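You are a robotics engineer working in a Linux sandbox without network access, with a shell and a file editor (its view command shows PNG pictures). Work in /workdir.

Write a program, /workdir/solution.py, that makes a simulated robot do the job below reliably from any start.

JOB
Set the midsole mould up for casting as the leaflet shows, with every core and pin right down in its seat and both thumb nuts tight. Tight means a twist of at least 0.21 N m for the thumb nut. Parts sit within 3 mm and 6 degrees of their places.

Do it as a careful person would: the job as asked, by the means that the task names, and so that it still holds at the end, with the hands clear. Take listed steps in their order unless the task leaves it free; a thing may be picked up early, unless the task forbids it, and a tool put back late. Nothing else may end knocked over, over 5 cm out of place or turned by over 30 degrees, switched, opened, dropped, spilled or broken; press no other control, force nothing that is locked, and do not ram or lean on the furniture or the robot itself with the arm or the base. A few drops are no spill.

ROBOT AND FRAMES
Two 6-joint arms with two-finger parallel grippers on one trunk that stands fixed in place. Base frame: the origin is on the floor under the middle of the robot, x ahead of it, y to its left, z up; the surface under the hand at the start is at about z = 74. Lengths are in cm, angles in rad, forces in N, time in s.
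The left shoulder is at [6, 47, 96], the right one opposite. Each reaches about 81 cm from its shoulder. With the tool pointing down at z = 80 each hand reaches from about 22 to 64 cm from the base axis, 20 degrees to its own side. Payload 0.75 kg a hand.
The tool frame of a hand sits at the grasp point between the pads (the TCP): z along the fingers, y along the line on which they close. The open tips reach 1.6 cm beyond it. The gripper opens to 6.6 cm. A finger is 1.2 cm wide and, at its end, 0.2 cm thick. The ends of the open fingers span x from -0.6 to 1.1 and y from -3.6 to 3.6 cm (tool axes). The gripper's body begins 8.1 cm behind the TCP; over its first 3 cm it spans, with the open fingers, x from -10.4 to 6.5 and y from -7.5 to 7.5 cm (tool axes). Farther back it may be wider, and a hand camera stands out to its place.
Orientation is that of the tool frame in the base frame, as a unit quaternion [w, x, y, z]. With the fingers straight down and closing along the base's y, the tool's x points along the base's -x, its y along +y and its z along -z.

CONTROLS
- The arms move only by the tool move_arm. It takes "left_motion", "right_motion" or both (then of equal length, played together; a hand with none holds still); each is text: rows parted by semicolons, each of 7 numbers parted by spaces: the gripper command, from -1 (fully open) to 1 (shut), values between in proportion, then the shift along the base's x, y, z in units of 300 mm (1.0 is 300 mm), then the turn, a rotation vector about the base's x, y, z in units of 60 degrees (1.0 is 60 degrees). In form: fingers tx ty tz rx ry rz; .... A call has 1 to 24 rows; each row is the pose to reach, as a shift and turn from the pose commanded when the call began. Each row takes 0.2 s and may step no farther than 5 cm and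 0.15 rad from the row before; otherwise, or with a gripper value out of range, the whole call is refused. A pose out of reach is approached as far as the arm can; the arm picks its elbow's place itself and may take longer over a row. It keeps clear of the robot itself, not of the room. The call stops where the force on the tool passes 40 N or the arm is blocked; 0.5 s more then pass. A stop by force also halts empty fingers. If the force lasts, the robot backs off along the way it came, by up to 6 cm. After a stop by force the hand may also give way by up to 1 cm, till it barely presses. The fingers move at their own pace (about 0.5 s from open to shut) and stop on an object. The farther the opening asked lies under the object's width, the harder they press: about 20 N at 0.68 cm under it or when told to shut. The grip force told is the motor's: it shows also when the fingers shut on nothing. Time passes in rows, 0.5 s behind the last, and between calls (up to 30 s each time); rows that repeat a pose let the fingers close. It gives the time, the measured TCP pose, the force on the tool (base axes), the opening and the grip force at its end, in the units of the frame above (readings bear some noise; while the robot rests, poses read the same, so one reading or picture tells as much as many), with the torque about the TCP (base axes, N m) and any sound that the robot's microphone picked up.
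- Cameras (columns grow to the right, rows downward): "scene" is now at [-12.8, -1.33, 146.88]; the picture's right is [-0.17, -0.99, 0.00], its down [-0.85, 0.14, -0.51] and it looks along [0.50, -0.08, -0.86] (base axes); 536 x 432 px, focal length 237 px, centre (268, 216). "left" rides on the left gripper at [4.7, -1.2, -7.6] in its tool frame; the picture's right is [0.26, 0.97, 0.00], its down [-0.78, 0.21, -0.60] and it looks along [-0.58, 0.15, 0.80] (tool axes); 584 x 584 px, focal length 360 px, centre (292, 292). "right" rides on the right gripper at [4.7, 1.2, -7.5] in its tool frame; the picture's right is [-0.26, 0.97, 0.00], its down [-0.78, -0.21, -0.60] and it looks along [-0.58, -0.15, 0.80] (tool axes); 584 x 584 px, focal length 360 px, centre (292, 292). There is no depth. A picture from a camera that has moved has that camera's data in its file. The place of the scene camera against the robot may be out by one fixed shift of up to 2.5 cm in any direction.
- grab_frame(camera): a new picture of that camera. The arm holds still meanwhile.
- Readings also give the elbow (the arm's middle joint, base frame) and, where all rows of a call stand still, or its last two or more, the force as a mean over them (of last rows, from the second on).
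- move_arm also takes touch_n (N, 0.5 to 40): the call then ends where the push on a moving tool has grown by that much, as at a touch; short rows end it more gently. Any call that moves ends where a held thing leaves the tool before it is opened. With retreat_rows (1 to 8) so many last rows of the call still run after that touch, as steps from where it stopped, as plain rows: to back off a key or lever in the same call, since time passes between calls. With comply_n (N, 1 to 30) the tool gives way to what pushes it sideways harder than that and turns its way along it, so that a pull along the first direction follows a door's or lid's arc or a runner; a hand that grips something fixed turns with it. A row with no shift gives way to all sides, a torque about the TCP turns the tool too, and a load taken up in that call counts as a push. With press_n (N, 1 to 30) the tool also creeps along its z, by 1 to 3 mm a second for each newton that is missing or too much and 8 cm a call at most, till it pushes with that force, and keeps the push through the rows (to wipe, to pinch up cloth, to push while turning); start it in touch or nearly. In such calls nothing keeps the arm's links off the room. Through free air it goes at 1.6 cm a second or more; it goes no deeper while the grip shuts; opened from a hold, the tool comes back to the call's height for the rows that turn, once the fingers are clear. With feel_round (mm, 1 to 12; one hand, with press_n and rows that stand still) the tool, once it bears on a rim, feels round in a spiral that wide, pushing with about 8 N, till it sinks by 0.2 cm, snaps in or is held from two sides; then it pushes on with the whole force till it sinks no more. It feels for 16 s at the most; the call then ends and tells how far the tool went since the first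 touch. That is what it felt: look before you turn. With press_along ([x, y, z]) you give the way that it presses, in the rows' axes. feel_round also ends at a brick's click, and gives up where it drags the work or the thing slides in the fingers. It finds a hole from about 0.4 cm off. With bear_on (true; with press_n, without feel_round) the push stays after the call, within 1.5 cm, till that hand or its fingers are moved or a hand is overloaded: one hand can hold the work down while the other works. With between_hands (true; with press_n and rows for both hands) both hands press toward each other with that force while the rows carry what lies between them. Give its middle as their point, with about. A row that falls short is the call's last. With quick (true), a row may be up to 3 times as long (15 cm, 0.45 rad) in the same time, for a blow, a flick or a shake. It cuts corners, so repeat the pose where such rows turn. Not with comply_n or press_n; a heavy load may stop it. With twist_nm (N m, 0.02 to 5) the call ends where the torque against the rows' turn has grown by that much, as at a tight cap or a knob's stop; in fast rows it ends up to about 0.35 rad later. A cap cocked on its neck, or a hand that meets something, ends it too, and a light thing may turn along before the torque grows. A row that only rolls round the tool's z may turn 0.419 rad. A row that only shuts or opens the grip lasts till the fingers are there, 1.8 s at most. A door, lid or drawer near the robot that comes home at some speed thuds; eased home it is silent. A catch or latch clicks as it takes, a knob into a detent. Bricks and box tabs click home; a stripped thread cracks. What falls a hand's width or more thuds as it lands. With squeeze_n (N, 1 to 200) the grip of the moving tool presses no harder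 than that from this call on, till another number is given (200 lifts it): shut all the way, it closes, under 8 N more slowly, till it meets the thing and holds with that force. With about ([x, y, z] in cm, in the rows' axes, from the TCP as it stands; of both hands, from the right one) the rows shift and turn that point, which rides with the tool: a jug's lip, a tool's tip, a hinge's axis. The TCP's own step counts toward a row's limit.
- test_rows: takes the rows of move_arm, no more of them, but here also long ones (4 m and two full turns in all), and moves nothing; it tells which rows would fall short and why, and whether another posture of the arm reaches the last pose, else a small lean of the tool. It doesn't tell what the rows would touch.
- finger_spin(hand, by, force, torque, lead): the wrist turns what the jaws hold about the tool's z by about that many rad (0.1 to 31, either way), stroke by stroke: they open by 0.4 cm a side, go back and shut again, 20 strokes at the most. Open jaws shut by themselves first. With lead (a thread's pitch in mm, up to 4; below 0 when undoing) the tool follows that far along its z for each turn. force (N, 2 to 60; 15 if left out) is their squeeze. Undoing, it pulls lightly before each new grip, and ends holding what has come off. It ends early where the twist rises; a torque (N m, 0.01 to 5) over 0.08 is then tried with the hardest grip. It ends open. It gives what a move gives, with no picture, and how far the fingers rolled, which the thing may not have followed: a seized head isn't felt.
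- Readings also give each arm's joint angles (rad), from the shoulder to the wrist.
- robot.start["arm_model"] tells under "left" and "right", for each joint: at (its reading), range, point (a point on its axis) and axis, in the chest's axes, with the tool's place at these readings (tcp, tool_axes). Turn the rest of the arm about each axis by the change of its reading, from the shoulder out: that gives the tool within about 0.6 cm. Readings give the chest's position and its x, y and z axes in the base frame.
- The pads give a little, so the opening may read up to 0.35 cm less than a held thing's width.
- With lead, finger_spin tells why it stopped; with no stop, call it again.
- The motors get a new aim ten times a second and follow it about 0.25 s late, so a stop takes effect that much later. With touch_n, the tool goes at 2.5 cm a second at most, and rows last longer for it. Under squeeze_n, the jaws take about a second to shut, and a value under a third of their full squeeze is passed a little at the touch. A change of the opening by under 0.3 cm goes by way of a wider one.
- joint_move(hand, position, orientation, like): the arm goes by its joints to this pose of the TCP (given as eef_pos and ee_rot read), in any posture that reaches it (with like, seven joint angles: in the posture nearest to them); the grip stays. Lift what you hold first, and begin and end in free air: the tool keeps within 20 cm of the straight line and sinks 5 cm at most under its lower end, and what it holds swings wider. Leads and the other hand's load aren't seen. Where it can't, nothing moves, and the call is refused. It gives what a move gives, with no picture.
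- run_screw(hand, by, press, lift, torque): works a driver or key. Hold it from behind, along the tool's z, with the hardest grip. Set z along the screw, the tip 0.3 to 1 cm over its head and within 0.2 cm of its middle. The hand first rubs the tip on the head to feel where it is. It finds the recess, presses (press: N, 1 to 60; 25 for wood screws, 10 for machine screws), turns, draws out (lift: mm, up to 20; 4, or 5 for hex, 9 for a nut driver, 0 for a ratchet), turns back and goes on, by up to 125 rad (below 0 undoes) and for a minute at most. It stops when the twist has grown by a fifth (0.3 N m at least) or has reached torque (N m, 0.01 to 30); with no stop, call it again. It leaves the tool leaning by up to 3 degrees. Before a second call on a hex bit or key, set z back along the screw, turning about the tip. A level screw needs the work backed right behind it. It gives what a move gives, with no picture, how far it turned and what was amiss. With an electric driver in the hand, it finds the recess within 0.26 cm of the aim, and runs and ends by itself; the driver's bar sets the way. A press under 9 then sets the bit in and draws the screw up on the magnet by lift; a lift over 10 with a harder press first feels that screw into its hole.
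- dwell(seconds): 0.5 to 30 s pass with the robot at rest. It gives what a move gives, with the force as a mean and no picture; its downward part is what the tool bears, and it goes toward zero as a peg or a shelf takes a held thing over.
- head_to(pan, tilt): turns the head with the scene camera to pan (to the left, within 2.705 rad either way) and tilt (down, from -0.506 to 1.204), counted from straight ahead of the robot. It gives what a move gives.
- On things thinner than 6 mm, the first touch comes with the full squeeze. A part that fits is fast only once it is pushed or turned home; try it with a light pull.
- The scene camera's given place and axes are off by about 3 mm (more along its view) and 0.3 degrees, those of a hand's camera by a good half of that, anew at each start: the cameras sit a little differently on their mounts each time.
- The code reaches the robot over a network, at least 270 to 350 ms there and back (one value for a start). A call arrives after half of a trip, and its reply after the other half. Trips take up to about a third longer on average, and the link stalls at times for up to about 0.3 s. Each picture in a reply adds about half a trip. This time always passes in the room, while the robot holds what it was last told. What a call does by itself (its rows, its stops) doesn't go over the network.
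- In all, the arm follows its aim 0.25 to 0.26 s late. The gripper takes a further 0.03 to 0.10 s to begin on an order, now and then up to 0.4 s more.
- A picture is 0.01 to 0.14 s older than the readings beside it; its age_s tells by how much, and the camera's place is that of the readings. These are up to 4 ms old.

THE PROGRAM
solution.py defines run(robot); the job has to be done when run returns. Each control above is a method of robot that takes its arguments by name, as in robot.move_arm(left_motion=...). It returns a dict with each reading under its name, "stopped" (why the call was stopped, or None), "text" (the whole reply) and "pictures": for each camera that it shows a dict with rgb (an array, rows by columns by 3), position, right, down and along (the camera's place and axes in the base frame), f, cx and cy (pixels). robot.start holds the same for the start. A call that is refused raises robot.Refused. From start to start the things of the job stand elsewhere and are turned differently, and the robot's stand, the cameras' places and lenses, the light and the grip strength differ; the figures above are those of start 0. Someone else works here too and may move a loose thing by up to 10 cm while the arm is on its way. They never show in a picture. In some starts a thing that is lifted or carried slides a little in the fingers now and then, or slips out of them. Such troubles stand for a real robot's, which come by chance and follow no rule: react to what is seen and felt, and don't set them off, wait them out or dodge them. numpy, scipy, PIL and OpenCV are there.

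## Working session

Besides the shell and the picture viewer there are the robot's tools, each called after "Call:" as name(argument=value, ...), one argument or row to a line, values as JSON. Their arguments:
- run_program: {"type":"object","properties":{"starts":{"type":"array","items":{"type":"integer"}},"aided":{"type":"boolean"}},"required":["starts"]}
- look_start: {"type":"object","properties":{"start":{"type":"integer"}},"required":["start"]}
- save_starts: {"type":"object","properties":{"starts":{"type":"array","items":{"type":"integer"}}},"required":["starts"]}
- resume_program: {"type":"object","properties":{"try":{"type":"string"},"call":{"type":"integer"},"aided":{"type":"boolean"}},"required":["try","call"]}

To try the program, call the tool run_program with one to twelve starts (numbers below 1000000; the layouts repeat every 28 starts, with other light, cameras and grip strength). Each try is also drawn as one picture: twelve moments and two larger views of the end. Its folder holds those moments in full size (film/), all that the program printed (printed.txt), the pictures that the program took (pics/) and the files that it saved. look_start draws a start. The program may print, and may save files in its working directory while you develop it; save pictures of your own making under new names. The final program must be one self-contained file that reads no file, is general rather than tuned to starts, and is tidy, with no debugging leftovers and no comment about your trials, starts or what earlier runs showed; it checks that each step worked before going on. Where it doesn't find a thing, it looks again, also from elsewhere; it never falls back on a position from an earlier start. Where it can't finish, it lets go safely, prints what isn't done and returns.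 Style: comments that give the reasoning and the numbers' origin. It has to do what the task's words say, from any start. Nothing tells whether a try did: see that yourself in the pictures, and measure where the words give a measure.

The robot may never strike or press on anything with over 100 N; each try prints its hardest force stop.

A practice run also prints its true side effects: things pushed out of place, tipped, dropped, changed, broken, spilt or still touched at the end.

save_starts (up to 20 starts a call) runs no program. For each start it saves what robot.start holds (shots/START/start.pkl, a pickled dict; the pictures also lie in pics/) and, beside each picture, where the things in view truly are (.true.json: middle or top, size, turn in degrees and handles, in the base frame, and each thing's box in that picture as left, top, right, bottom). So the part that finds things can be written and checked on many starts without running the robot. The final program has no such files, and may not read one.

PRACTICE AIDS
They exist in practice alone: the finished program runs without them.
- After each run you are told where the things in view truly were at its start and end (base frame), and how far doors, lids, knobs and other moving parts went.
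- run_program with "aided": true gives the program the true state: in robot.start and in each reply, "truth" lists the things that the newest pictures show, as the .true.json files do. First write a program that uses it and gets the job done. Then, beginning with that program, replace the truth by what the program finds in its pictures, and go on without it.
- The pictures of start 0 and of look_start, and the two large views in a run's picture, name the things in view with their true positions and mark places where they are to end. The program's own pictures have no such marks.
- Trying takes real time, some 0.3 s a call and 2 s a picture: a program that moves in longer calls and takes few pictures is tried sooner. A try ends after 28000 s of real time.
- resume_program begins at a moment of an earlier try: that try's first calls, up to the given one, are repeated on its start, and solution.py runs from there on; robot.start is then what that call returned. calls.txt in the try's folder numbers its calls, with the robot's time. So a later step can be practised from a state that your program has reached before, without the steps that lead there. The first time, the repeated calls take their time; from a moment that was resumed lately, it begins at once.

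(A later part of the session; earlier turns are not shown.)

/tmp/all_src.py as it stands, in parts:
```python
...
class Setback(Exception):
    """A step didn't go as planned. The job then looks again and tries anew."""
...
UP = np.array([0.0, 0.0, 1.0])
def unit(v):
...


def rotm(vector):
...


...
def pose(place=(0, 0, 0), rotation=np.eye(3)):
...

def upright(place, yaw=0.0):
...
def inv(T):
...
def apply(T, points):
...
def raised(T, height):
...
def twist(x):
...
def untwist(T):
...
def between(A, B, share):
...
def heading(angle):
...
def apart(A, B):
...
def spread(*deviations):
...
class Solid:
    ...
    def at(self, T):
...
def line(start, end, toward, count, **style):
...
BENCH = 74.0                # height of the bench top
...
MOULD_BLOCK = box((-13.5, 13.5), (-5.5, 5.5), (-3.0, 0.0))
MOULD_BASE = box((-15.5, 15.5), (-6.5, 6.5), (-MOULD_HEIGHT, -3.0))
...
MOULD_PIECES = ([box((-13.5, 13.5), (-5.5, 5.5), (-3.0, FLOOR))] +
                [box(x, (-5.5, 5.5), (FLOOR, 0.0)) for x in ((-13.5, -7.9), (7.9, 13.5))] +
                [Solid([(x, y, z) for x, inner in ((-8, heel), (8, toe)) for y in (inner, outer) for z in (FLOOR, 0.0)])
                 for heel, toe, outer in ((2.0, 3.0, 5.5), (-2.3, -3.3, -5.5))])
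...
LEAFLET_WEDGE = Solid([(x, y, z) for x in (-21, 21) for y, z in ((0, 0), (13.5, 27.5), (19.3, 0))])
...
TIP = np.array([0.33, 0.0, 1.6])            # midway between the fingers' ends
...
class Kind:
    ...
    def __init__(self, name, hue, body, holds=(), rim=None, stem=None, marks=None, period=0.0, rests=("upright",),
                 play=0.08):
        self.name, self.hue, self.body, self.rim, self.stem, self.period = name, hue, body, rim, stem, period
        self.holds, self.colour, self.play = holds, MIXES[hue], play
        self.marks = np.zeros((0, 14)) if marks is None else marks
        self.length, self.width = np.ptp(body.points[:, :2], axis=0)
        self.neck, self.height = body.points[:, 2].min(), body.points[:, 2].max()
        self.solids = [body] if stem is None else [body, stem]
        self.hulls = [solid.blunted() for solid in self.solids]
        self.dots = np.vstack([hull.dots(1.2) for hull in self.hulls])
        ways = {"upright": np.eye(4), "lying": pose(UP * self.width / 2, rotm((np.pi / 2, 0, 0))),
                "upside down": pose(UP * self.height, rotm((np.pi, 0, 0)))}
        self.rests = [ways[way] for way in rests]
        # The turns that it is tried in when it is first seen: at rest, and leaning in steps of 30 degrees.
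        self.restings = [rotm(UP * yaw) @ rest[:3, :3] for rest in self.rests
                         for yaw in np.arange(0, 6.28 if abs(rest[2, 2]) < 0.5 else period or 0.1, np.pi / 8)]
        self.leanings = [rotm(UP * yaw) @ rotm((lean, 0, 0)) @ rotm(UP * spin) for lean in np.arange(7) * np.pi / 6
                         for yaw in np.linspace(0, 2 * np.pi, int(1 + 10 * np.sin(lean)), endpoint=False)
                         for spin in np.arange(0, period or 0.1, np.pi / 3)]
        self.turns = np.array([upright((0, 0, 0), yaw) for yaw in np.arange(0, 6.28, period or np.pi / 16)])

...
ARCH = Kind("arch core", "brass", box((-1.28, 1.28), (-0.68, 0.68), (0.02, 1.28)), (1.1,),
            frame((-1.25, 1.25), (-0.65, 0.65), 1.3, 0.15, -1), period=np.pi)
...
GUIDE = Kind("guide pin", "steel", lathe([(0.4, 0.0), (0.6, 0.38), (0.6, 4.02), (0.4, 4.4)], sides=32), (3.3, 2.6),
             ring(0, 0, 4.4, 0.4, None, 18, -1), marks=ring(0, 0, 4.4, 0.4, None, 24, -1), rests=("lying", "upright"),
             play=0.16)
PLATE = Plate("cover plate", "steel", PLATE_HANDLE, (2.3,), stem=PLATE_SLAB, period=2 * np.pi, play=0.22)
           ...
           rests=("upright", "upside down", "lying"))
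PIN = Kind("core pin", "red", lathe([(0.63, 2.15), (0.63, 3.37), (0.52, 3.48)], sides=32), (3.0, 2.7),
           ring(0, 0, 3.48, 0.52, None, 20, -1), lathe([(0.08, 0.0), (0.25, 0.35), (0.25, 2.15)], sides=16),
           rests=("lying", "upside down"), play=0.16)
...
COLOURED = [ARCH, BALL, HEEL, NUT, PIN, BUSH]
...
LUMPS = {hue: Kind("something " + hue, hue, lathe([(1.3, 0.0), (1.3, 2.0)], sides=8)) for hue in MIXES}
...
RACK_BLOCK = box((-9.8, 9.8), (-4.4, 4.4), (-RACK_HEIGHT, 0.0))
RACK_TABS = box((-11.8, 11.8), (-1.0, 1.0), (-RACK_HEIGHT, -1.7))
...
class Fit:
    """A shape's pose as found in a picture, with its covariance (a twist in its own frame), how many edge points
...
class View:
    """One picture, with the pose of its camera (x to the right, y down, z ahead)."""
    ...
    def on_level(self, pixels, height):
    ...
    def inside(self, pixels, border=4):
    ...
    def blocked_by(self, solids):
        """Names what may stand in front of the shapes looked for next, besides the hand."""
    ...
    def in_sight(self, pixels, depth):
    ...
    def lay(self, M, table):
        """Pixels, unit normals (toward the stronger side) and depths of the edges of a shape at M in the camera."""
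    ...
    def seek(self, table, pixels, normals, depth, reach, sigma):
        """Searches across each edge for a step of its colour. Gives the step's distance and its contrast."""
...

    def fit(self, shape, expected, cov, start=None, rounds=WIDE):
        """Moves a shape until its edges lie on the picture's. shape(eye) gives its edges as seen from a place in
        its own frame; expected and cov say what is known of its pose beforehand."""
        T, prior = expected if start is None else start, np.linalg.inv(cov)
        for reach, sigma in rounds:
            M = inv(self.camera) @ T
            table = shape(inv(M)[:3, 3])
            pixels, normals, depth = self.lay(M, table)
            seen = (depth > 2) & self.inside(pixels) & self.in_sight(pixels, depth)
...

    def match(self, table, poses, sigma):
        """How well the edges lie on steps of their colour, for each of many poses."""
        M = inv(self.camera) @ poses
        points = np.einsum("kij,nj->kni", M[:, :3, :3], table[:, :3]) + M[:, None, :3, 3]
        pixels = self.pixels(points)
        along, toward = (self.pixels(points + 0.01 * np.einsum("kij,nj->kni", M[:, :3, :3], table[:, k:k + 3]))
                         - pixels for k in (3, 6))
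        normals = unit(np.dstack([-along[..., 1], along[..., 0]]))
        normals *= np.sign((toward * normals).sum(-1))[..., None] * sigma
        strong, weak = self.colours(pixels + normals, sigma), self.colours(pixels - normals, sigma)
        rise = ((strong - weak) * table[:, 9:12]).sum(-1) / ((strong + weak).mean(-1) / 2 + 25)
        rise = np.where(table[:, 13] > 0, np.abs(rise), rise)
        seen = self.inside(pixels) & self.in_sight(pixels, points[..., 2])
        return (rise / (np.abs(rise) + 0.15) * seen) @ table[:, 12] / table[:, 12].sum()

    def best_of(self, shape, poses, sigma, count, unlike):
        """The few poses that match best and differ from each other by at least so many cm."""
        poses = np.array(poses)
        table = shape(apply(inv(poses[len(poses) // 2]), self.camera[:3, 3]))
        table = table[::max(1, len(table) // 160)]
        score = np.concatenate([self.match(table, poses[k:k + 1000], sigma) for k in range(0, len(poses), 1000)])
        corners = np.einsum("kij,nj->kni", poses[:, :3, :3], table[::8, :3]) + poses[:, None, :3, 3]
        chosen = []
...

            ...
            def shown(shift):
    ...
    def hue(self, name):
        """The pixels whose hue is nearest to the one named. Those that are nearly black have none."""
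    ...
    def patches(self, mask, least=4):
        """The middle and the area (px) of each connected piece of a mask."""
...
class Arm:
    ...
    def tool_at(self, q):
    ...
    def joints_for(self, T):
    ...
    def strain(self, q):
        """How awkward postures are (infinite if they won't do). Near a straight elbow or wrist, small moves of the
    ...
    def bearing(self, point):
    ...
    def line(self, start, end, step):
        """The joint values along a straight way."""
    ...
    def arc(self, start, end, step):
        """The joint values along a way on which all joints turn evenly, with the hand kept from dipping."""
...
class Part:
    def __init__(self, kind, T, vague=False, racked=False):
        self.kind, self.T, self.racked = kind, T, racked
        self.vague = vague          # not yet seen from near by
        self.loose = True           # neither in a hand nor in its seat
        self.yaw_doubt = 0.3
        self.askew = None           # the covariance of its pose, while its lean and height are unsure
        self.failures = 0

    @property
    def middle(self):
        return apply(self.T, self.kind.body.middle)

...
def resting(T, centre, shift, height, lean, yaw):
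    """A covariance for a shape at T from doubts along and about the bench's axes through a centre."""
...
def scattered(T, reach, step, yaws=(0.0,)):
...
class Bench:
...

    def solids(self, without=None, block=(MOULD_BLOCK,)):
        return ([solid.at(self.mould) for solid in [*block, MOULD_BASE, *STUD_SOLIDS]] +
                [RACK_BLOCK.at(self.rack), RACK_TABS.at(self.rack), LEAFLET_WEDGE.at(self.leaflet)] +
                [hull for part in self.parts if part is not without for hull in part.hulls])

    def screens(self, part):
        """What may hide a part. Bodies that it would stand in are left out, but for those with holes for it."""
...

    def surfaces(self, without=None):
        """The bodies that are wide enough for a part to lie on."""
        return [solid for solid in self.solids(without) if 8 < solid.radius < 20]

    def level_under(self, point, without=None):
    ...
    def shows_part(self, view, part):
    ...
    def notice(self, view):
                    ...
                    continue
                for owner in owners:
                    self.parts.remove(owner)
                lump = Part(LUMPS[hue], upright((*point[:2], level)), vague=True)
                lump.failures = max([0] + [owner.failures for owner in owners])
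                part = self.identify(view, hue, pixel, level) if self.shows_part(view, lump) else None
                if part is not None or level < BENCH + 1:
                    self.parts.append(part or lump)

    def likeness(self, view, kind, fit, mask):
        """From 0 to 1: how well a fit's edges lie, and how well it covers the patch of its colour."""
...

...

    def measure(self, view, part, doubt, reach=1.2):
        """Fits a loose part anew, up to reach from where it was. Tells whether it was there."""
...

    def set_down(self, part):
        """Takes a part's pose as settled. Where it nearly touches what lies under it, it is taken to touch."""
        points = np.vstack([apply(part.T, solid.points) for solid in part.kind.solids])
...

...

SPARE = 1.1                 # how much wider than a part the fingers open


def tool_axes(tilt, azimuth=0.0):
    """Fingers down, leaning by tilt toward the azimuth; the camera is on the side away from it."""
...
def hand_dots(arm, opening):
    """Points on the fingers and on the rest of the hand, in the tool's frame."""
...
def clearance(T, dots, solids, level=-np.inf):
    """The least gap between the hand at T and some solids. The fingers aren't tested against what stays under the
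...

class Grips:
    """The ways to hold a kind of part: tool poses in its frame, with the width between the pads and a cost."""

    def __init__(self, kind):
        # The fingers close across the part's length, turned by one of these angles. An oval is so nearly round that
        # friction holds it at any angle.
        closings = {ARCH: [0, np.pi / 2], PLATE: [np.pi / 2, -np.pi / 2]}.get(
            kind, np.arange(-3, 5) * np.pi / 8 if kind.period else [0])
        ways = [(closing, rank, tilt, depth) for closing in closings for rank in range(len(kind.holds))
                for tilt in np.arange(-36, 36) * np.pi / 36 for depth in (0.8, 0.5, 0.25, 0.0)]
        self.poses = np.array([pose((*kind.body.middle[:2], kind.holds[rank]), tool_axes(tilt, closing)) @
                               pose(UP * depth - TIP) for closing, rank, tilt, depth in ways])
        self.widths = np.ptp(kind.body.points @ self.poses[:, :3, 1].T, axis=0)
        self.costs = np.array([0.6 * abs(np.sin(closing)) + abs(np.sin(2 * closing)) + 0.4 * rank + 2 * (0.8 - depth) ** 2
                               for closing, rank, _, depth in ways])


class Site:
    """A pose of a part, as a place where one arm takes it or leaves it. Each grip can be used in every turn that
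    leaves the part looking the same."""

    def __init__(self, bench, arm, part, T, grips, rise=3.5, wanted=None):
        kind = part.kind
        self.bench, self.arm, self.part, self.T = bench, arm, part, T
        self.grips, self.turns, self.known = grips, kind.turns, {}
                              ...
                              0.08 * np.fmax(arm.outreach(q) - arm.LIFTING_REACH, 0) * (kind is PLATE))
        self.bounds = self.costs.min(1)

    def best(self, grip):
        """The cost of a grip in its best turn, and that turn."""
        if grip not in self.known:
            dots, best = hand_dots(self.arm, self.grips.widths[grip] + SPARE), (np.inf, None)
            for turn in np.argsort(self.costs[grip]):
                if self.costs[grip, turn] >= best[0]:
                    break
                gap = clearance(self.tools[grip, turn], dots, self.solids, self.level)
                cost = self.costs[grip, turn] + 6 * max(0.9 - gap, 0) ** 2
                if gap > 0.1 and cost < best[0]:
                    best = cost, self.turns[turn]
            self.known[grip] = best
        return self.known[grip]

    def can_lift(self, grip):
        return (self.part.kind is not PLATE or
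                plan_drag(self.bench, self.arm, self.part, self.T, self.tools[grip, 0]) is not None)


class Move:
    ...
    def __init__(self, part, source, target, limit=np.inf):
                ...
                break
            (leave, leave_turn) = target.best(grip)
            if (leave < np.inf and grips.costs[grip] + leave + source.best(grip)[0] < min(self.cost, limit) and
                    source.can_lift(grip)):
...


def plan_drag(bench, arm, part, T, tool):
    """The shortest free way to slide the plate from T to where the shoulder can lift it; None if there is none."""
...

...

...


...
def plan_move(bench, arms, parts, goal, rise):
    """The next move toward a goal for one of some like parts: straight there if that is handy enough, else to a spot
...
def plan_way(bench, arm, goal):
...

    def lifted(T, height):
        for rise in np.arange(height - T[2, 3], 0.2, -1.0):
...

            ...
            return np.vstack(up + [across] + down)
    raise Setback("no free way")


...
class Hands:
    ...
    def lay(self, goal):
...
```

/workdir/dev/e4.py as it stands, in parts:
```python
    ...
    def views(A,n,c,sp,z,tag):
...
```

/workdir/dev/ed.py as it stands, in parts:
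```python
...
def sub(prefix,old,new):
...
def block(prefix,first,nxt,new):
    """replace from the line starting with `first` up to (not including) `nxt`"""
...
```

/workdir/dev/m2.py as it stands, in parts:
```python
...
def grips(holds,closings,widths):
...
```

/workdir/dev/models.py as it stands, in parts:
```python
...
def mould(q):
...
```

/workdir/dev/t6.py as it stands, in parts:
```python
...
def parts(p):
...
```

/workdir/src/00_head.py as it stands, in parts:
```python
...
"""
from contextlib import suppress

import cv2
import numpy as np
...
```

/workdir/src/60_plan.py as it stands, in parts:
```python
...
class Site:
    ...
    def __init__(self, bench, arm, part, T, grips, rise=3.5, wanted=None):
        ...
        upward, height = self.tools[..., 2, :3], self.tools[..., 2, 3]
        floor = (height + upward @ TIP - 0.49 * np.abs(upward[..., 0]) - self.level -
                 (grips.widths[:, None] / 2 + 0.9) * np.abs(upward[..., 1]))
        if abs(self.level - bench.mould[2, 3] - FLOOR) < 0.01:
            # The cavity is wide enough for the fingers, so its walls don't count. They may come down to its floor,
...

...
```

```bash
cd /workdir; cat dev/ed.py; git status 2>&1 | head -2; mkdir -p old; cp -r src old/src027; cat > /tmp/e.py <<'E'
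exec(open('/workdir/dev/ed.py').read())
sub('60','''SPARE = 1.1                 # how much wider than a part the fingers open
''','''SPARE = 1.1                 # how much wider than a part the fingers open
LEAST_SPARE = 0.45          # where there is no room for that; the hand is set to about 0.15
''')
block('60','class Grips:','class Site:','''class Grips:
    """The ways to hold a kind of part: tool poses in its frame, with the width between the pads and a cost."""

    def __init__(self, kind):
        # The fingers close across the part's length, turned by one of these angles. An oval is so nearly round that
        # friction holds it at any angle.
        closings = {ARCH: [0, np.pi / 2], PLATE: [np.pi / 2, -np.pi / 2]}.get(
            kind, np.arange(-3, 5) * np.pi / 8 if kind.period else [0])
        ways = []
        for closing in closings:
            width = np.ptp(kind.body.points @ heading(closing + np.pi / 2))
            cost = 0.6 * abs(np.sin(closing)) + abs(np.sin(2 * closing))
            ways += [(hold, tool_axes(tilt, closing), width, cost + 0.4 * rank)
                     for rank, hold in enumerate(kind.holds) for tilt in np.arange(-36, 36) * np.pi / 36]
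            if kind.rolls:
                # What has rolled up to a wall can only be taken by its two ends.
                ways += [(kind.height / 2, rotm(UP * closing) @ rotm((end * np.pi / 2, 0, 0)), kind.height, 2.0)
                         for end in (-1, 1)]
        ways = [(pose((*kind.body.middle[:2], hold), axes) @ pose(UP * depth - TIP), width, cost + 2 * (0.8 - depth) ** 2)
                for hold, axes, width, cost in ways for depth in (0.8, 0.5, 0.25, 0.0)]
        self.poses, self.widths, self.costs = (np.array(column) for column in zip(*ways))


''')
sub('60','''        self.bounds = self.costs.min(1)
''','''        for tool in part.missed:
            self.costs += 3 * (np.abs(self.tools - tool).max((-1, -2)) < 0.35)
        self.bounds = self.costs.min(1)
''')
block('60','    def best(self, grip):','    def can_lift','''    def best(self, grip):
        """The cost of a grip in its best turn, that turn, and how wide the fingers may open there."""
        if grip not in self.known:
            best = np.inf, None, None
            for spare, extra in ((SPARE, 0.0), (LEAST_SPARE, 2.5)):
                opening = self.grips.widths[grip] + spare
                dots = hand_dots(self.arm, opening)
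                for turn in np.argsort(self.costs[grip]):
                    if self.costs[grip, turn] + extra >= best[0]:
                        break
                    gap = clearance(self.tools[grip, turn], dots, self.solids, self.level)
                    cost = self.costs[grip, turn] + extra + 6 * max(0.9 - gap, 0) ** 2
                    if gap > 0.1 and cost < best[0]:
                        best = cost, self.turns[turn], opening
            self.known[grip] = best
        return self.known[grip]

''')
sub('60','''            (leave, leave_turn) = target.best(grip)
''','''            leave, leave_turn, self.leave_opening_ = target.best(grip)
''')
block('60','            leave, leave_turn, self.leave_opening_','def plan_drag','''            leave, leave_turn, leave_opening = target.best(grip)
            if (leave < np.inf and grips.costs[grip] + leave + source.best(grip)[0] < min(self.cost, limit) and
                    source.can_lift(grip)):
                take, self.take_turn, self.take_opening = source.best(grip)
                self.cost, self.grip, self.width = grips.costs[grip] + leave + take, grips.poses[grip], grips.widths[grip]
                self.goal, self.leave_opening = target.T @ leave_turn, leave_opening


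''')
block('60','    def lifted(T, height):','    raise Setback("no free way")','''    def free(poses, margin):
        return all(clearance(T, (fingers, body), solids) > margin for T in poses)

    def lifted(T, height, back):
        """T at that height, and at least so far back toward the shoulder as the arm's length asks for."""
        for way in np.arange(back, 15, 1.0):
            P = pose(UP * max(height - T[2, 3], 0) - way * heading(arm.bearing(T[:3, 3]))) @ T
            if arm.joints_for(P)[2] > 0.45:
                slope = (between(T, P, share) for share in np.linspace(0.2, 1, 5))
                return P if not way or free(slope, min(clearance(T, (fingers, body), solids) - 0.1, 1.4)) else None
        return None

    for back in (0, 5, 10):
        for height in min(here[2, 3], goal[2, 3]) + np.arange(0, 24, 1.5):
            start, end = lifted(here, height, back), lifted(goal, height, back)
            if start is None or end is None:
                continue
            across = arm.arc(start, end, step)
            poses = [start] + [arm.tool_at(q) for q in across]
            if all(apply(T, fingers)[:, 2].min() > BENCH + 2.5 for T in poses) and free(poses, 1.4):
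                # The arm follows 0.25 s late; a row's wait at each corner keeps it from cutting them.
                up = [] if apart(start, here) < 0.2 else [arm.line(here, start, 1.5), arm.joints_for(start)]
                down = [] if apart(end, goal) < 0.01 else [across[-1], arm.line(end, goal, 1.5)]
                return np.vstack(up + [across] + down)
''')
sub('25','''        self.rests = [ways[way] for way in rests]
''','''        self.rests, self.rolls = [ways[way] for way in rests], "lying" in rests
''')
sub('25','(3.0, 2.7),','(3.0, 2.7, 2.35),')
sub('50','''        self.failures = 0

    @property
    def middle''','''        self.failures = 0
        self.missed = []            # the tool's poses in which it couldn't be taken

    @property
    def middle''')
E
python3 /tmp/e.py; cat >> dev/lib.py <<'E'
_state=state
def state(name):
    j=_state(name)
    for p in j.bench.parts: p.__dict__.setdefault('missed',[])
    return j
E
cat > dev/m3.py <<'E'
exec(open('/workdir/dev/lib.py').read())
import time
def desc(arm,T): return 'tilt%.2f roll%.2f az%.2f st%.1f'%(-np.arcsin(T[2,0]),np.arcsin(T[2,1]),np.arctan2(-T[0,1],T[1,1]),arm.strain(arm.joints_for(T)))
def show(j,m):
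    if m is None: return None
    T=m.part.T@m.take_turn@m.grip
    return '%s cost %.1f open %.2f/%.2f tip %s gap %.2f | %s | %s %s'%(m.arm.side,m.cost,m.take_opening,m.leave_opening,apply(m.grip,TIP).round(2),clearance(T,hand_dots(m.arm,m.take_opening),j.bench.solids(m.part),m.level),desc(m.arm,T),desc(m.arm,m.goal@m.grip),'' if m.final else 'RELAY %s'%m.goal[:3,3].round())
if sys.argv[1:]:
  for n in sys.argv[1:]:
    j=state(n); p=[p for p in j.bench.parts if p.kind is PIN and p.loose][0]; seat=[s for s in j.steps[6] if not s.done][0]
    for _ in range(2):
        t=time.time(); m=plan_move(j.bench,j.arms,[p],j.bench.mould@seat.offset,seat.depth+1.4); print(n,show(j,m),round(time.time()-t,1))
        if m is None or m.final: break
        p.T=m.goal
E
python3 dev/m3.py 027_start20_664 027_start27_765; cat /tmp/rec.txt | tail -3
```

```text
import glob
def sub(prefix,old,new):
    f=glob.glob('/workdir/src/'+prefix+'*.py')[0]; s=open(f).read()
    assert s.count(old)==1,(prefix,s.count(old),old[:80])
    open(f,'w').write(s.replace(old,new))
def block(prefix,first,nxt,new):
    """replace from the line starting with `first` up to (not including) `nxt`"""
    f=glob.glob('/workdir/src/'+prefix+'*.py')[0]; s=open(f).read()
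    assert s.count(first)==1,(prefix,s.count(first),first)
    a=s.index(first); b=len(s) if nxt is None else s.index(nxt,a+1)
    open(f,'w').write(s[:a]+new+s[b:])
bash: line 201: git: command not found
027_start20_664 right cost 5.4 open 2.36/2.36 tip [0.   0.   2.35] gap 0.19 | tilt0.15 roll-0.01 az-0.81 st0.2 | tilt0.17 roll-0.00 az1.04 st0.0 RELAY [30. -0. 75.] 34.7
027_start20_664 left cost 6.5 open 2.36/2.36 tip [0. 0. 3.] gap 1.10 | tilt-0.52 roll-0.00 az1.04 st0.3 | tilt1.05 roll0.00 az-0.40 st0.8  1.9
027_start27_765 right cost 7.9 open 1.71/2.36 tip [0. 0. 3.] gap 0.14 | tilt-0.04 roll-0.09 az0.67 st0.0 | tilt-0.00 roll-0.00 az1.57 st0.0 RELAY [ 30. -20.  75.] 17.0
027_start27_765 right cost 6.4 open 2.36/2.36 tip [0. 0. 3.] gap 4.41 | tilt-0.52 roll-0.00 az1.57 st0.0 | tilt1.05 roll0.00 az-0.40 st0.8  3.0
Gave up: no sprue bush is to be found
Not done: sprue bush
calls 992 cpu 125 setbacks 2
```

```bash
cd /workdir; cat > /tmp/e.py <<'E'
exec(open('/workdir/dev/ed.py').read())
sub('60','''        floor = (height + upward @ TIP - 0.49 * np.abs(upward[..., 0]) - self.level -
                 (grips.widths[:, None] / 2 + 0.9) * np.abs(upward[..., 1]))
''','''        ends = height + upward @ TIP - 0.49 * np.abs(upward[..., 0])
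        floor = ends - self.level - (grips.widths[:, None] / 2 + 0.9) * np.abs(upward[..., 1])
''')
sub('60','''        for tool in part.missed:''','''        if kind.rolls and abs(T[2, 2]) < 0.7:
            # A lying part is squeezed out of the fingers unless they reach past its axis.
            self.costs += 40 * np.maximum(ends - apply(T, kind.body.middle)[2] + 0.25, 0) ** 2
        for tool in part.missed:''')
E
python3 /tmp/e.py; python3 dev/m3.py 027_start20_664 027_start27_765; cat /tmp/rec.txt | grep -c calls
```

```text
027_start20_664 right cost 6.0 open 2.36/2.36 tip [0.25 0.   2.39] gap 0.16 | tilt0.15 roll-0.01 az-0.81 st0.2 | tilt0.17 roll-0.00 az1.04 st0.0 RELAY [30. -0. 75.] 31.5
027_start20_664 left cost 6.5 open 2.36/2.36 tip [0. 0. 3.] gap 1.10 | tilt-0.52 roll-0.00 az1.04 st0.3 | tilt1.05 roll0.00 az-0.40 st0.8  3.5
027_start27_765 right cost 11.6 open 1.71/2.36 tip [0. 0. 3.] gap 0.10 | tilt0.05 roll-0.09 az0.67 st0.0 | tilt0.09 roll-0.00 az1.57 st0.0 RELAY [ 30. -20.  75.] 18.1
027_start27_765 right cost 6.4 open 2.36/2.36 tip [0. 0. 3.] gap 4.41 | tilt-0.52 roll-0.00 az1.57 st0.0 | tilt1.05 roll0.00 az-0.40 st0.8  2.0
2
```

```bash
cd /workdir; cat > /tmp/e.py <<'E'
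exec(open('/workdir/dev/ed.py').read())
block('60','        ways = []\n','class Site:','''        ways = []

        def add(hold, axes, width, cost, depths=(0.8, 0.5, 0.25, 0.0)):
            ways.extend((pose((*kind.body.middle[:2], hold), axes) @ pose(UP * depth - TIP), width,
                         cost + 2 * (0.8 - depth) ** 2) for depth in depths)

        for closing in closings:
            width = np.ptp(kind.body.points @ heading(closing + np.pi / 2))
            for (rank, hold), tilt in product(enumerate(kind.holds), np.arange(-36, 36) * np.pi / 36):
                add(hold, tool_axes(tilt, closing), width, 0.6 * abs(np.sin(closing)) + abs(np.sin(2 * closing)) + 0.4 * rank)
            # What has rolled up to a wall is taken by its two ends, or a pin by those of its head, over the stem.
            for end in (-1, 1) * kind.rolls:
                axes = rotm(UP * closing) @ rotm((end * np.pi / 2, 0, 0))
                add(kind.height / 2, axes, kind.height, 2.0)
                if kind is PIN:
                    add(kind.body.middle[2], axes, kind.height - kind.neck, 2.0, [-0.2])
        self.poses, self.widths, self.costs = (np.array(column) for column in zip(*ways))
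        self.by_ends = np.abs(self.poses[:, 2, 1]) > 0.5


''')
sub('60','''            self.costs += 40 * np.maximum(ends - apply(T, kind.body.middle)[2] + 0.25, 0) ** 2
''','''            self.costs += 40 * np.maximum(ends - apply(T, kind.body.middle)[2] + 0.25, 0) ** 2 * ~grips.by_ends[:, None]
''')
sub('00','from contextlib import suppress\n','from contextlib import suppress\nfrom itertools import product\n')
E
python3 /tmp/e.py; python3 dev/m3.py 027_start20_664 027_start27_765; cat /tmp/rec.txt | grep -c calls
```

```text
027_start20_664 right cost 6.0 open 2.36/2.36 tip [0.25 0.   2.39] gap 0.16 | tilt0.15 roll-0.01 az-0.81 st0.2 | tilt0.17 roll-0.00 az1.04 st0.0 RELAY [30. -0. 75.] 34.0
027_start20_664 left cost 6.5 open 2.36/2.36 tip [0. 0. 3.] gap 1.10 | tilt-0.52 roll-0.00 az1.04 st0.3 | tilt1.05 roll0.00 az-0.40 st0.8  2.4
027_start27_765 right cost 9.9 open 1.78/2.43 tip [0.   0.2  2.82] gap 0.21 | tilt0.09 roll-0.04 az-0.90 st0.2 | tilt0.20 roll0.00 az-0.00 st0.1 RELAY [ 33. -20.  75.] 21.1
027_start27_765 right cost 6.4 open 2.36/2.36 tip [0. 0. 3.] gap 2.46 | tilt-0.52 roll-0.00 az1.57 st0.0 | tilt1.05 roll0.00 az-0.40 st0.8  2.7
3
```

```bash
cd /workdir; cat > /tmp/e.py <<'E'
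exec(open('/workdir/dev/ed.py').read())
# ---- vision: joint fits
block('30','    def fit(self, shape, expected','    def match(self','''    def sightings(self, shape, T, reach, sigma):
        """The edge points of a shape at T that are in sight: their table, and in the picture their normals, where
        they were found and with what contrast."""
        M = inv(self.camera) @ T
        table = shape(inv(M)[:3, 3])
        pixels, normals, depth = self.lay(M, table)
        seen = (depth > 2) & self.inside(pixels) & self.in_sight(pixels, depth)
        if seen.sum() < 10:
            return []
        offset, contrast = self.seek(table[seen], pixels[seen], normals[seen], depth[seen], reach, sigma)
        return [(self, table[seen], normals[seen], pixels[seen] + offset[:, None] * normals[seen], contrast)]

    def misses(self, T, table, normals, found):
        """How far edge points were found from where they would show at T, and how a twist of T changes that."""
        M = inv(self.camera) @ T
        points = apply(M, table[:, :3])
        slope = np.c_[normals, -(normals * points[:, :2]).sum(1) / points[:, 2]] * self.f / points[:, 2:] @ M[:3, :3]
        return np.c_[((found - self.pixels(points)) * normals).sum(1), slope, np.cross(table[:, :3], slope)]

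    def fit(self, shape, expected, cov, start=None, rounds=WIDE, others=()):
        """Moves a shape until its edges lie on those of this picture and of any others. shape(eye) gives its edges
        as seen from a place in its own frame; expected and cov say what is known of its pose beforehand."""
        T, prior = expected if start is None else start, np.linalg.inv(cov)
        for reach, sigma in rounds:
            seen = [sighting for view in (self, *others) for sighting in view.sightings(shape, T, reach, sigma)]
            if not seen:
                return Fit(T, cov)
            weights = np.concatenate([table[:, 12] for _, table, *_ in seen])
            contrast = np.concatenate([contrast for *_, contrast in seen])
            # Grain alone makes contrasts of about 0.008.
            strength, scale = np.clip((contrast - 0.008) / 0.05, 0, 1) * weights, max(0.7, reach / 4)
            for _ in range(5):
                rows = np.vstack([view.misses(T, *points) for view, *points, _ in seen])
                miss, jacobian = rows[:, 0], rows[:, 1:]
                # Neighbouring points err alike, so each counts as if it were twice as noisy as the scale.
                weight = strength / (1 + (miss / scale) ** 2) ** 2 / (2 * scale) ** 2
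                info = jacobian.T @ (jacobian * weight[:, None])
                pull = jacobian.T @ (weight * miss) - prior @ untwist(inv(expected) @ T)
                T = T @ twist(np.linalg.solve(info + prior, pull))
        matched = np.abs(miss) < 1.3
        return Fit(T, np.linalg.inv(info + prior), strength @ matched, weights.sum(),
                   (matched * contrast / (contrast + 0.1) - 0.2) @ weights, info)

''')
block('30','    def best_of(self','        corners = np','''    def best_of(self, shape, poses, sigma, count, unlike, others=()):
        """The few poses that match best and differ from each other by at least so many cm."""
        poses, score = np.array(poses), 0.0
        for view in (self, *others):
            table = shape(apply(inv(poses[len(poses) // 2]), view.camera[:3, 3]))
            table = table[::max(1, len(table) // 160)]
            score += np.concatenate([view.match(table, poses[k:k + 1000], sigma) for k in range(0, len(poses), 1000)])
''')
# ---- bench
sub('50','''        self.askew = None           # the covariance of its pose, while its lean and height are unsure
''','')
sub('50','''# not yet seen from near by''','''# not yet made out from near by''')
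sub('50','''    def solids(self, without=None, block=(MOULD_BLOCK,)):
''','''    def solids(self, without=None, block=(MOULD_BLOCK,)):
        """What is in the way. Something vague on top of the mould is mostly a reflection."""
''')
sub('50','''[hull for part in self.parts if part is not without for hull in part.hulls])''',
'''[hull for part in self.parts if part is not without and not part.doubtful for hull in part.hulls])''')
sub('50','''    @property
    def hulls(self):''','''    @property
    def doubtful(self):
        return self.vague and self.T[2, 3] > BENCH + 1

    @property
    def hulls(self):''')
sub('50','''                part = self.identify(view, hue, pixel, level) if self.shows_part(view, lump) else None
                if part is not None or level < BENCH + 1:
                    self.parts.append(part or lump)
''','''                plain = level == BENCH and apart(view.camera, lump.T) < 30 and self.shows_part(view, lump)
                self.parts.append(plain and self.identify(view, hue, pixel) or lump)
''')
sub('50','''                for owner in owners:
                    self.parts.remove(owner)
                lump = Part(LUMPS[hue], upright((*point[:2], level)), vague=True)
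                lump.failures = max([0] + [owner.failures for owner in owners])
''','''                lump = Part(LUMPS[hue], upright((*point[:2], level)), vague=True)
                for owner in owners:
                    self.parts.remove(owner)
                    lump.looks, lump.missed = max(lump.looks, owner.looks), lump.missed + owner.missed
''')
sub('50','''        self.failures = 0
        self.missed''','''        self.looks = 0              # how often it was looked at in vain
        self.missed''')
block('50','    def likeness(self','    def measure(self','''    def notice_guide(self, view, points):
        """Bare steel has no colour to go by, so a guide pin's outline is tried all round the points that are shown."""
        view.blocked_by(self.solids(block=MOULD_PIECES))
        places = np.array([T for point in points for T in scattered(pose(point - UP), 1.44, 0.32)])
        turns = [upright((0, 0, 0), yaw) @ rest for rest in GUIDE.rests
                 for yaw in np.arange(0, 0.1 if rest[2, 2] > 0.5 else np.pi, np.pi / 16)]
        fits = [view.fit(GUIDE.edges, T, resting(T, apply(T, GUIDE.body.middle), 0.5, 1.0, 0.15, 0.2))
                for turn in turns for T in view.best_of(GUIDE.edges, places @ turn, 2.5, 3, 1.5)]
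        known = [part.middle for part in self.parts if part.kind is GUIDE]
        fits = [fit for fit in fits if fit.share > 0.55 and fit.count > 35 and
                all(np.linalg.norm(apply(fit.T, GUIDE.body.middle) - middle) > 1.5 for middle in known)]
        if fits:
            self.parts.append(Part(GUIDE, max(fits, key=lambda fit: fit.score).T, vague=True))

    def likeness(self, view, kind, fit, mask):
        """From 0 to 1: how well a fit's edges lie, and how well it covers the patch of its colour."""
        cover = view.cover([solid.at(fit.T) for solid in ([kind.body] if kind is PIN else kind.solids)])
        near = cv2.dilate(cover.astype(np.uint8), np.ones((25, 25))) > 0
        return (fit.share + (cover & mask).sum() / ((cover | mask & near).sum() + 1)) / 2

    def identify(self, view, hue, pixel):
        """The part that a patch of colour is, if it clearly stands upright on the bench. One picture can't tell more."""
        view.blocked_by(self.surfaces(block=MOULD_PIECES))
        best, most = None, 0.72
        for kind in (kind for kind in COLOURED if kind.hue == hue):
            for turn in kind.restings:
                middle = turn @ kind.body.middle
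                centre = view.on_level(pixel, BENCH + middle[2] - min((solid.points @ turn[2]).min() for solid in kind.solids))
                T = pose(centre - middle, turn)
                fit = view.fit(kind.edges, T, resting(T, centre, 0.5, 0.04, 0.005, 0.3), rounds=View.WIDE[1:])
                likeness = self.likeness(view, kind, fit, view.hue(hue)) - 0.03 * (turn[2, 2] < 0.9)
                if likeness > most:
                    best, most = Part(kind, fit.T) if turn[2, 2] > 0.9 else None, likeness
        return best

    def guesses(self, views, masks, lump):
        """Kinds and poses to try for something vague."""
        if lump.kind is GUIDE:
            # It may lean on something, or have dropped straight into a hole.
            places = np.array([raised(T, height) for T in scattered(pose(lump.middle), 1.5, 0.3)
                               for height in np.arange(-4, 2.1, 0.4)])
            across = unit(np.cross(lump.T[:3, 2] + (0.01, 0, 0), UP))
            turns = [pose(-lump.middle) @ lump.T @ pose((0, 0, 0))]
            turns = [pose(rotation=rotm(across * lean)) @ turns[0] for lean in np.arange(-0.6, 0.7, 0.2)]
            return [(GUIDE, T) for turn in turns for T in views[0].best_of(GUIDE.edges, places @ turn, 3.0, 3, 0.5, views[1:])]
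        # Its middle is where the lines of sight to its patches meet.
        weight, pull = 0.01 * np.eye(3), 0.01 * lump.middle
        for view, mask in zip(views, masks):
            eye = view.camera[:3, 3]
            rays = [unit(view.camera[:3, :3] @ view.rays(pixel)) for pixel, _ in view.patches(mask, 150)]
            offs = [np.linalg.norm(np.cross(ray, lump.middle - eye)) for ray in rays]
            if min(offs, default=np.inf) < 2.5:
                across = np.eye(3) - np.outer(*[rays[np.argmin(offs)]] * 2)
                weight, pull = weight + across, pull + across @ eye
        centre = np.linalg.solve(weight, pull)
        return [(kind, pose(centre - turn @ kind.body.middle, turn)) for kind in COLOURED
                if kind.hue == lump.kind.hue and np.trace(weight) > 1 for turn in kind.restings + kind.leanings]

    def make_out(self, views, lump):
        """Puts in the place of something vague the part that fits several pictures best, at any lean, if one does."""
        self.parts.remove(lump)
        alike = [hull for part in self.parts if part.kind.hue == lump.kind.hue and not part.vague for hull in part.hulls]
        masks = [view.hue(lump.kind.hue) & ~view.cover(alike if lump.kind is not GUIDE else []) for view in views]
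        surfaces, best, most = self.surfaces(block=MOULD_PIECES), None, 0.55
        for view in views:
            view.blocked_by(self.screens(lump))
        for kind, T in self.guesses(views, masks, lump):
            cov = resting(T, apply(T, kind.body.middle), 0.4, 0.4, 0.3, 0.3)
            T = views[0].fit(kind.edges, T, cov, rounds=View.WIDE[:3] + View.WIDE[2:3], others=views[1:]).T
            # Each picture's own pose is a little off.
            fits = [view.fit(kind.edges, T, spread(0.06, 0.06, 0.06, 0.01, 0.01, 0.01), rounds=View.NARROW) for view in views]
            likeness = np.average([fit.share if kind is GUIDE else self.likeness(view, kind, fit, mask)
                                   for view, fit, mask in zip(views, fits, masks)], weights=[fit.in_sight + 1 for fit in fits])
            # Only what stands upright can reach into something, by a hole.
            points = apply(T, kind.points)
            sunk = -min([points[:, 2].min() - BENCH] + [solid.gap(points).min() for solid in surfaces if abs(T[2, 2]) < 0.9])
            likeness -= 0.3 * max(sunk - 0.15, 0)
            if likeness > most and sum(fit.count for fit in fits) > 30:
                best, most = Part(kind, T), likeness
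        if best is not None:
            if best.kind.stem is None and best.T[2, 2] < 0:
                best.T = best.T @ pose(UP * best.kind.height, rotm((np.pi, 0, 0)))
            points = apply(best.T, best.kind.points)
            lowest = points[points[:, 2].argmin()]
            gap = lowest[2] - self.level_under(lowest)
            # Where it nearly touches what lies under it, it is taken to touch.
            best.T, best.yaw_doubt, best.missed = raised(best.T, -gap * (abs(gap) < 0.3)), 0.05, lump.missed
            self.parts.append(best)

''')
block('50','\n    def set_down(self',None,'')
sub('50','''            turns = [pose(-lump.middle) @ lump.T @ pose((0, 0, 0))]
            turns = [pose(rotation=rotm(across * lean)) @ turns[0] for lean in np.arange(-0.6, 0.7, 0.2)]
''','''            turns = [pose(rotation=rotm(across * lean)) @ pose(-lump.middle) @ lump.T for lean in np.arange(-0.6, 0.7, 0.2)]
''')
sub('50','''    def surfaces(self, without=None):
        """The bodies that are wide enough for a part to lie on."""
        return [solid for solid in self.solids(without) if 8 < solid.radius < 20]
''','''    def surfaces(self, without=None, block=(MOULD_BLOCK,)):
        """The bodies that are wide enough for a part to lie on."""
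        return [solid for solid in self.solids(without, block) if 5 < solid.radius < 20]
''')
sub('25','''        self.hulls = [solid''','''        self.points = np.vstack([solid.points for solid in self.solids])
        self.hulls = [solid''')
sub('50','''min((solid.points @ turn[2]).min() for solid in kind.solids))''','''(kind.points @ turn[2]).min())''')
E
python3 /tmp/e.py; python3 - <<'E'
exec(open('/workdir/dev/lib.py').read())
for n,s in (('block',MOULD_BLOCK),('base',MOULD_BASE),('rack',RACK_BLOCK),('tabs',RACK_TABS),('leaflet',LEAFLET_WEDGE),('slab',PLATE.hulls[1]),('handle',PLATE.hulls[0]),*[('piece',p) for p in MOULD_PIECES]): print(n,round(s.radius,1),end='; ')
E
grep -c calls /tmp/rec.txt; grep -n "failures" src/*.py
```

```text
block 14.7; base 16.8; rack 10.8; tabs 11.8; leaflet 26.9; slab 14.2; handle 2.8; piece 14.6; piece 6.2; piece 6.2; piece 8.2; piece 8.2; 7
src/60_plan.py:190:            move = Move(part, source, target, least - 2 * part.failures)
src/60_plan.py:192:                best, least = move, move.cost + 2 * part.failures
src/60_plan.py:195:        extra = 4 + 2 * part.failures
src/80_job.py:59:            vague = [part for part in bench.parts if part.vague and part.kind.hue == kind.hue and part.failures < 3 and
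src/80_job.py:63:            part = min(vague, key=lambda part: np.linalg.norm(part.middle - self.arm.chain.shoulder) + 10 * part.failures)
src/80_job.py:64:            slant, side = ((0.8, 0.0), (0.4, 0.5), (0.7, -0.7))[part.failures]
src/80_job.py:65:            part.failures += 1
src/80_job.py:73:                    part.T, part.vague, part.failures = fit.T, False, 0
src/80_job.py:165:        part.failures += 1
src/80_job.py:167:        part.failures -= 1
```

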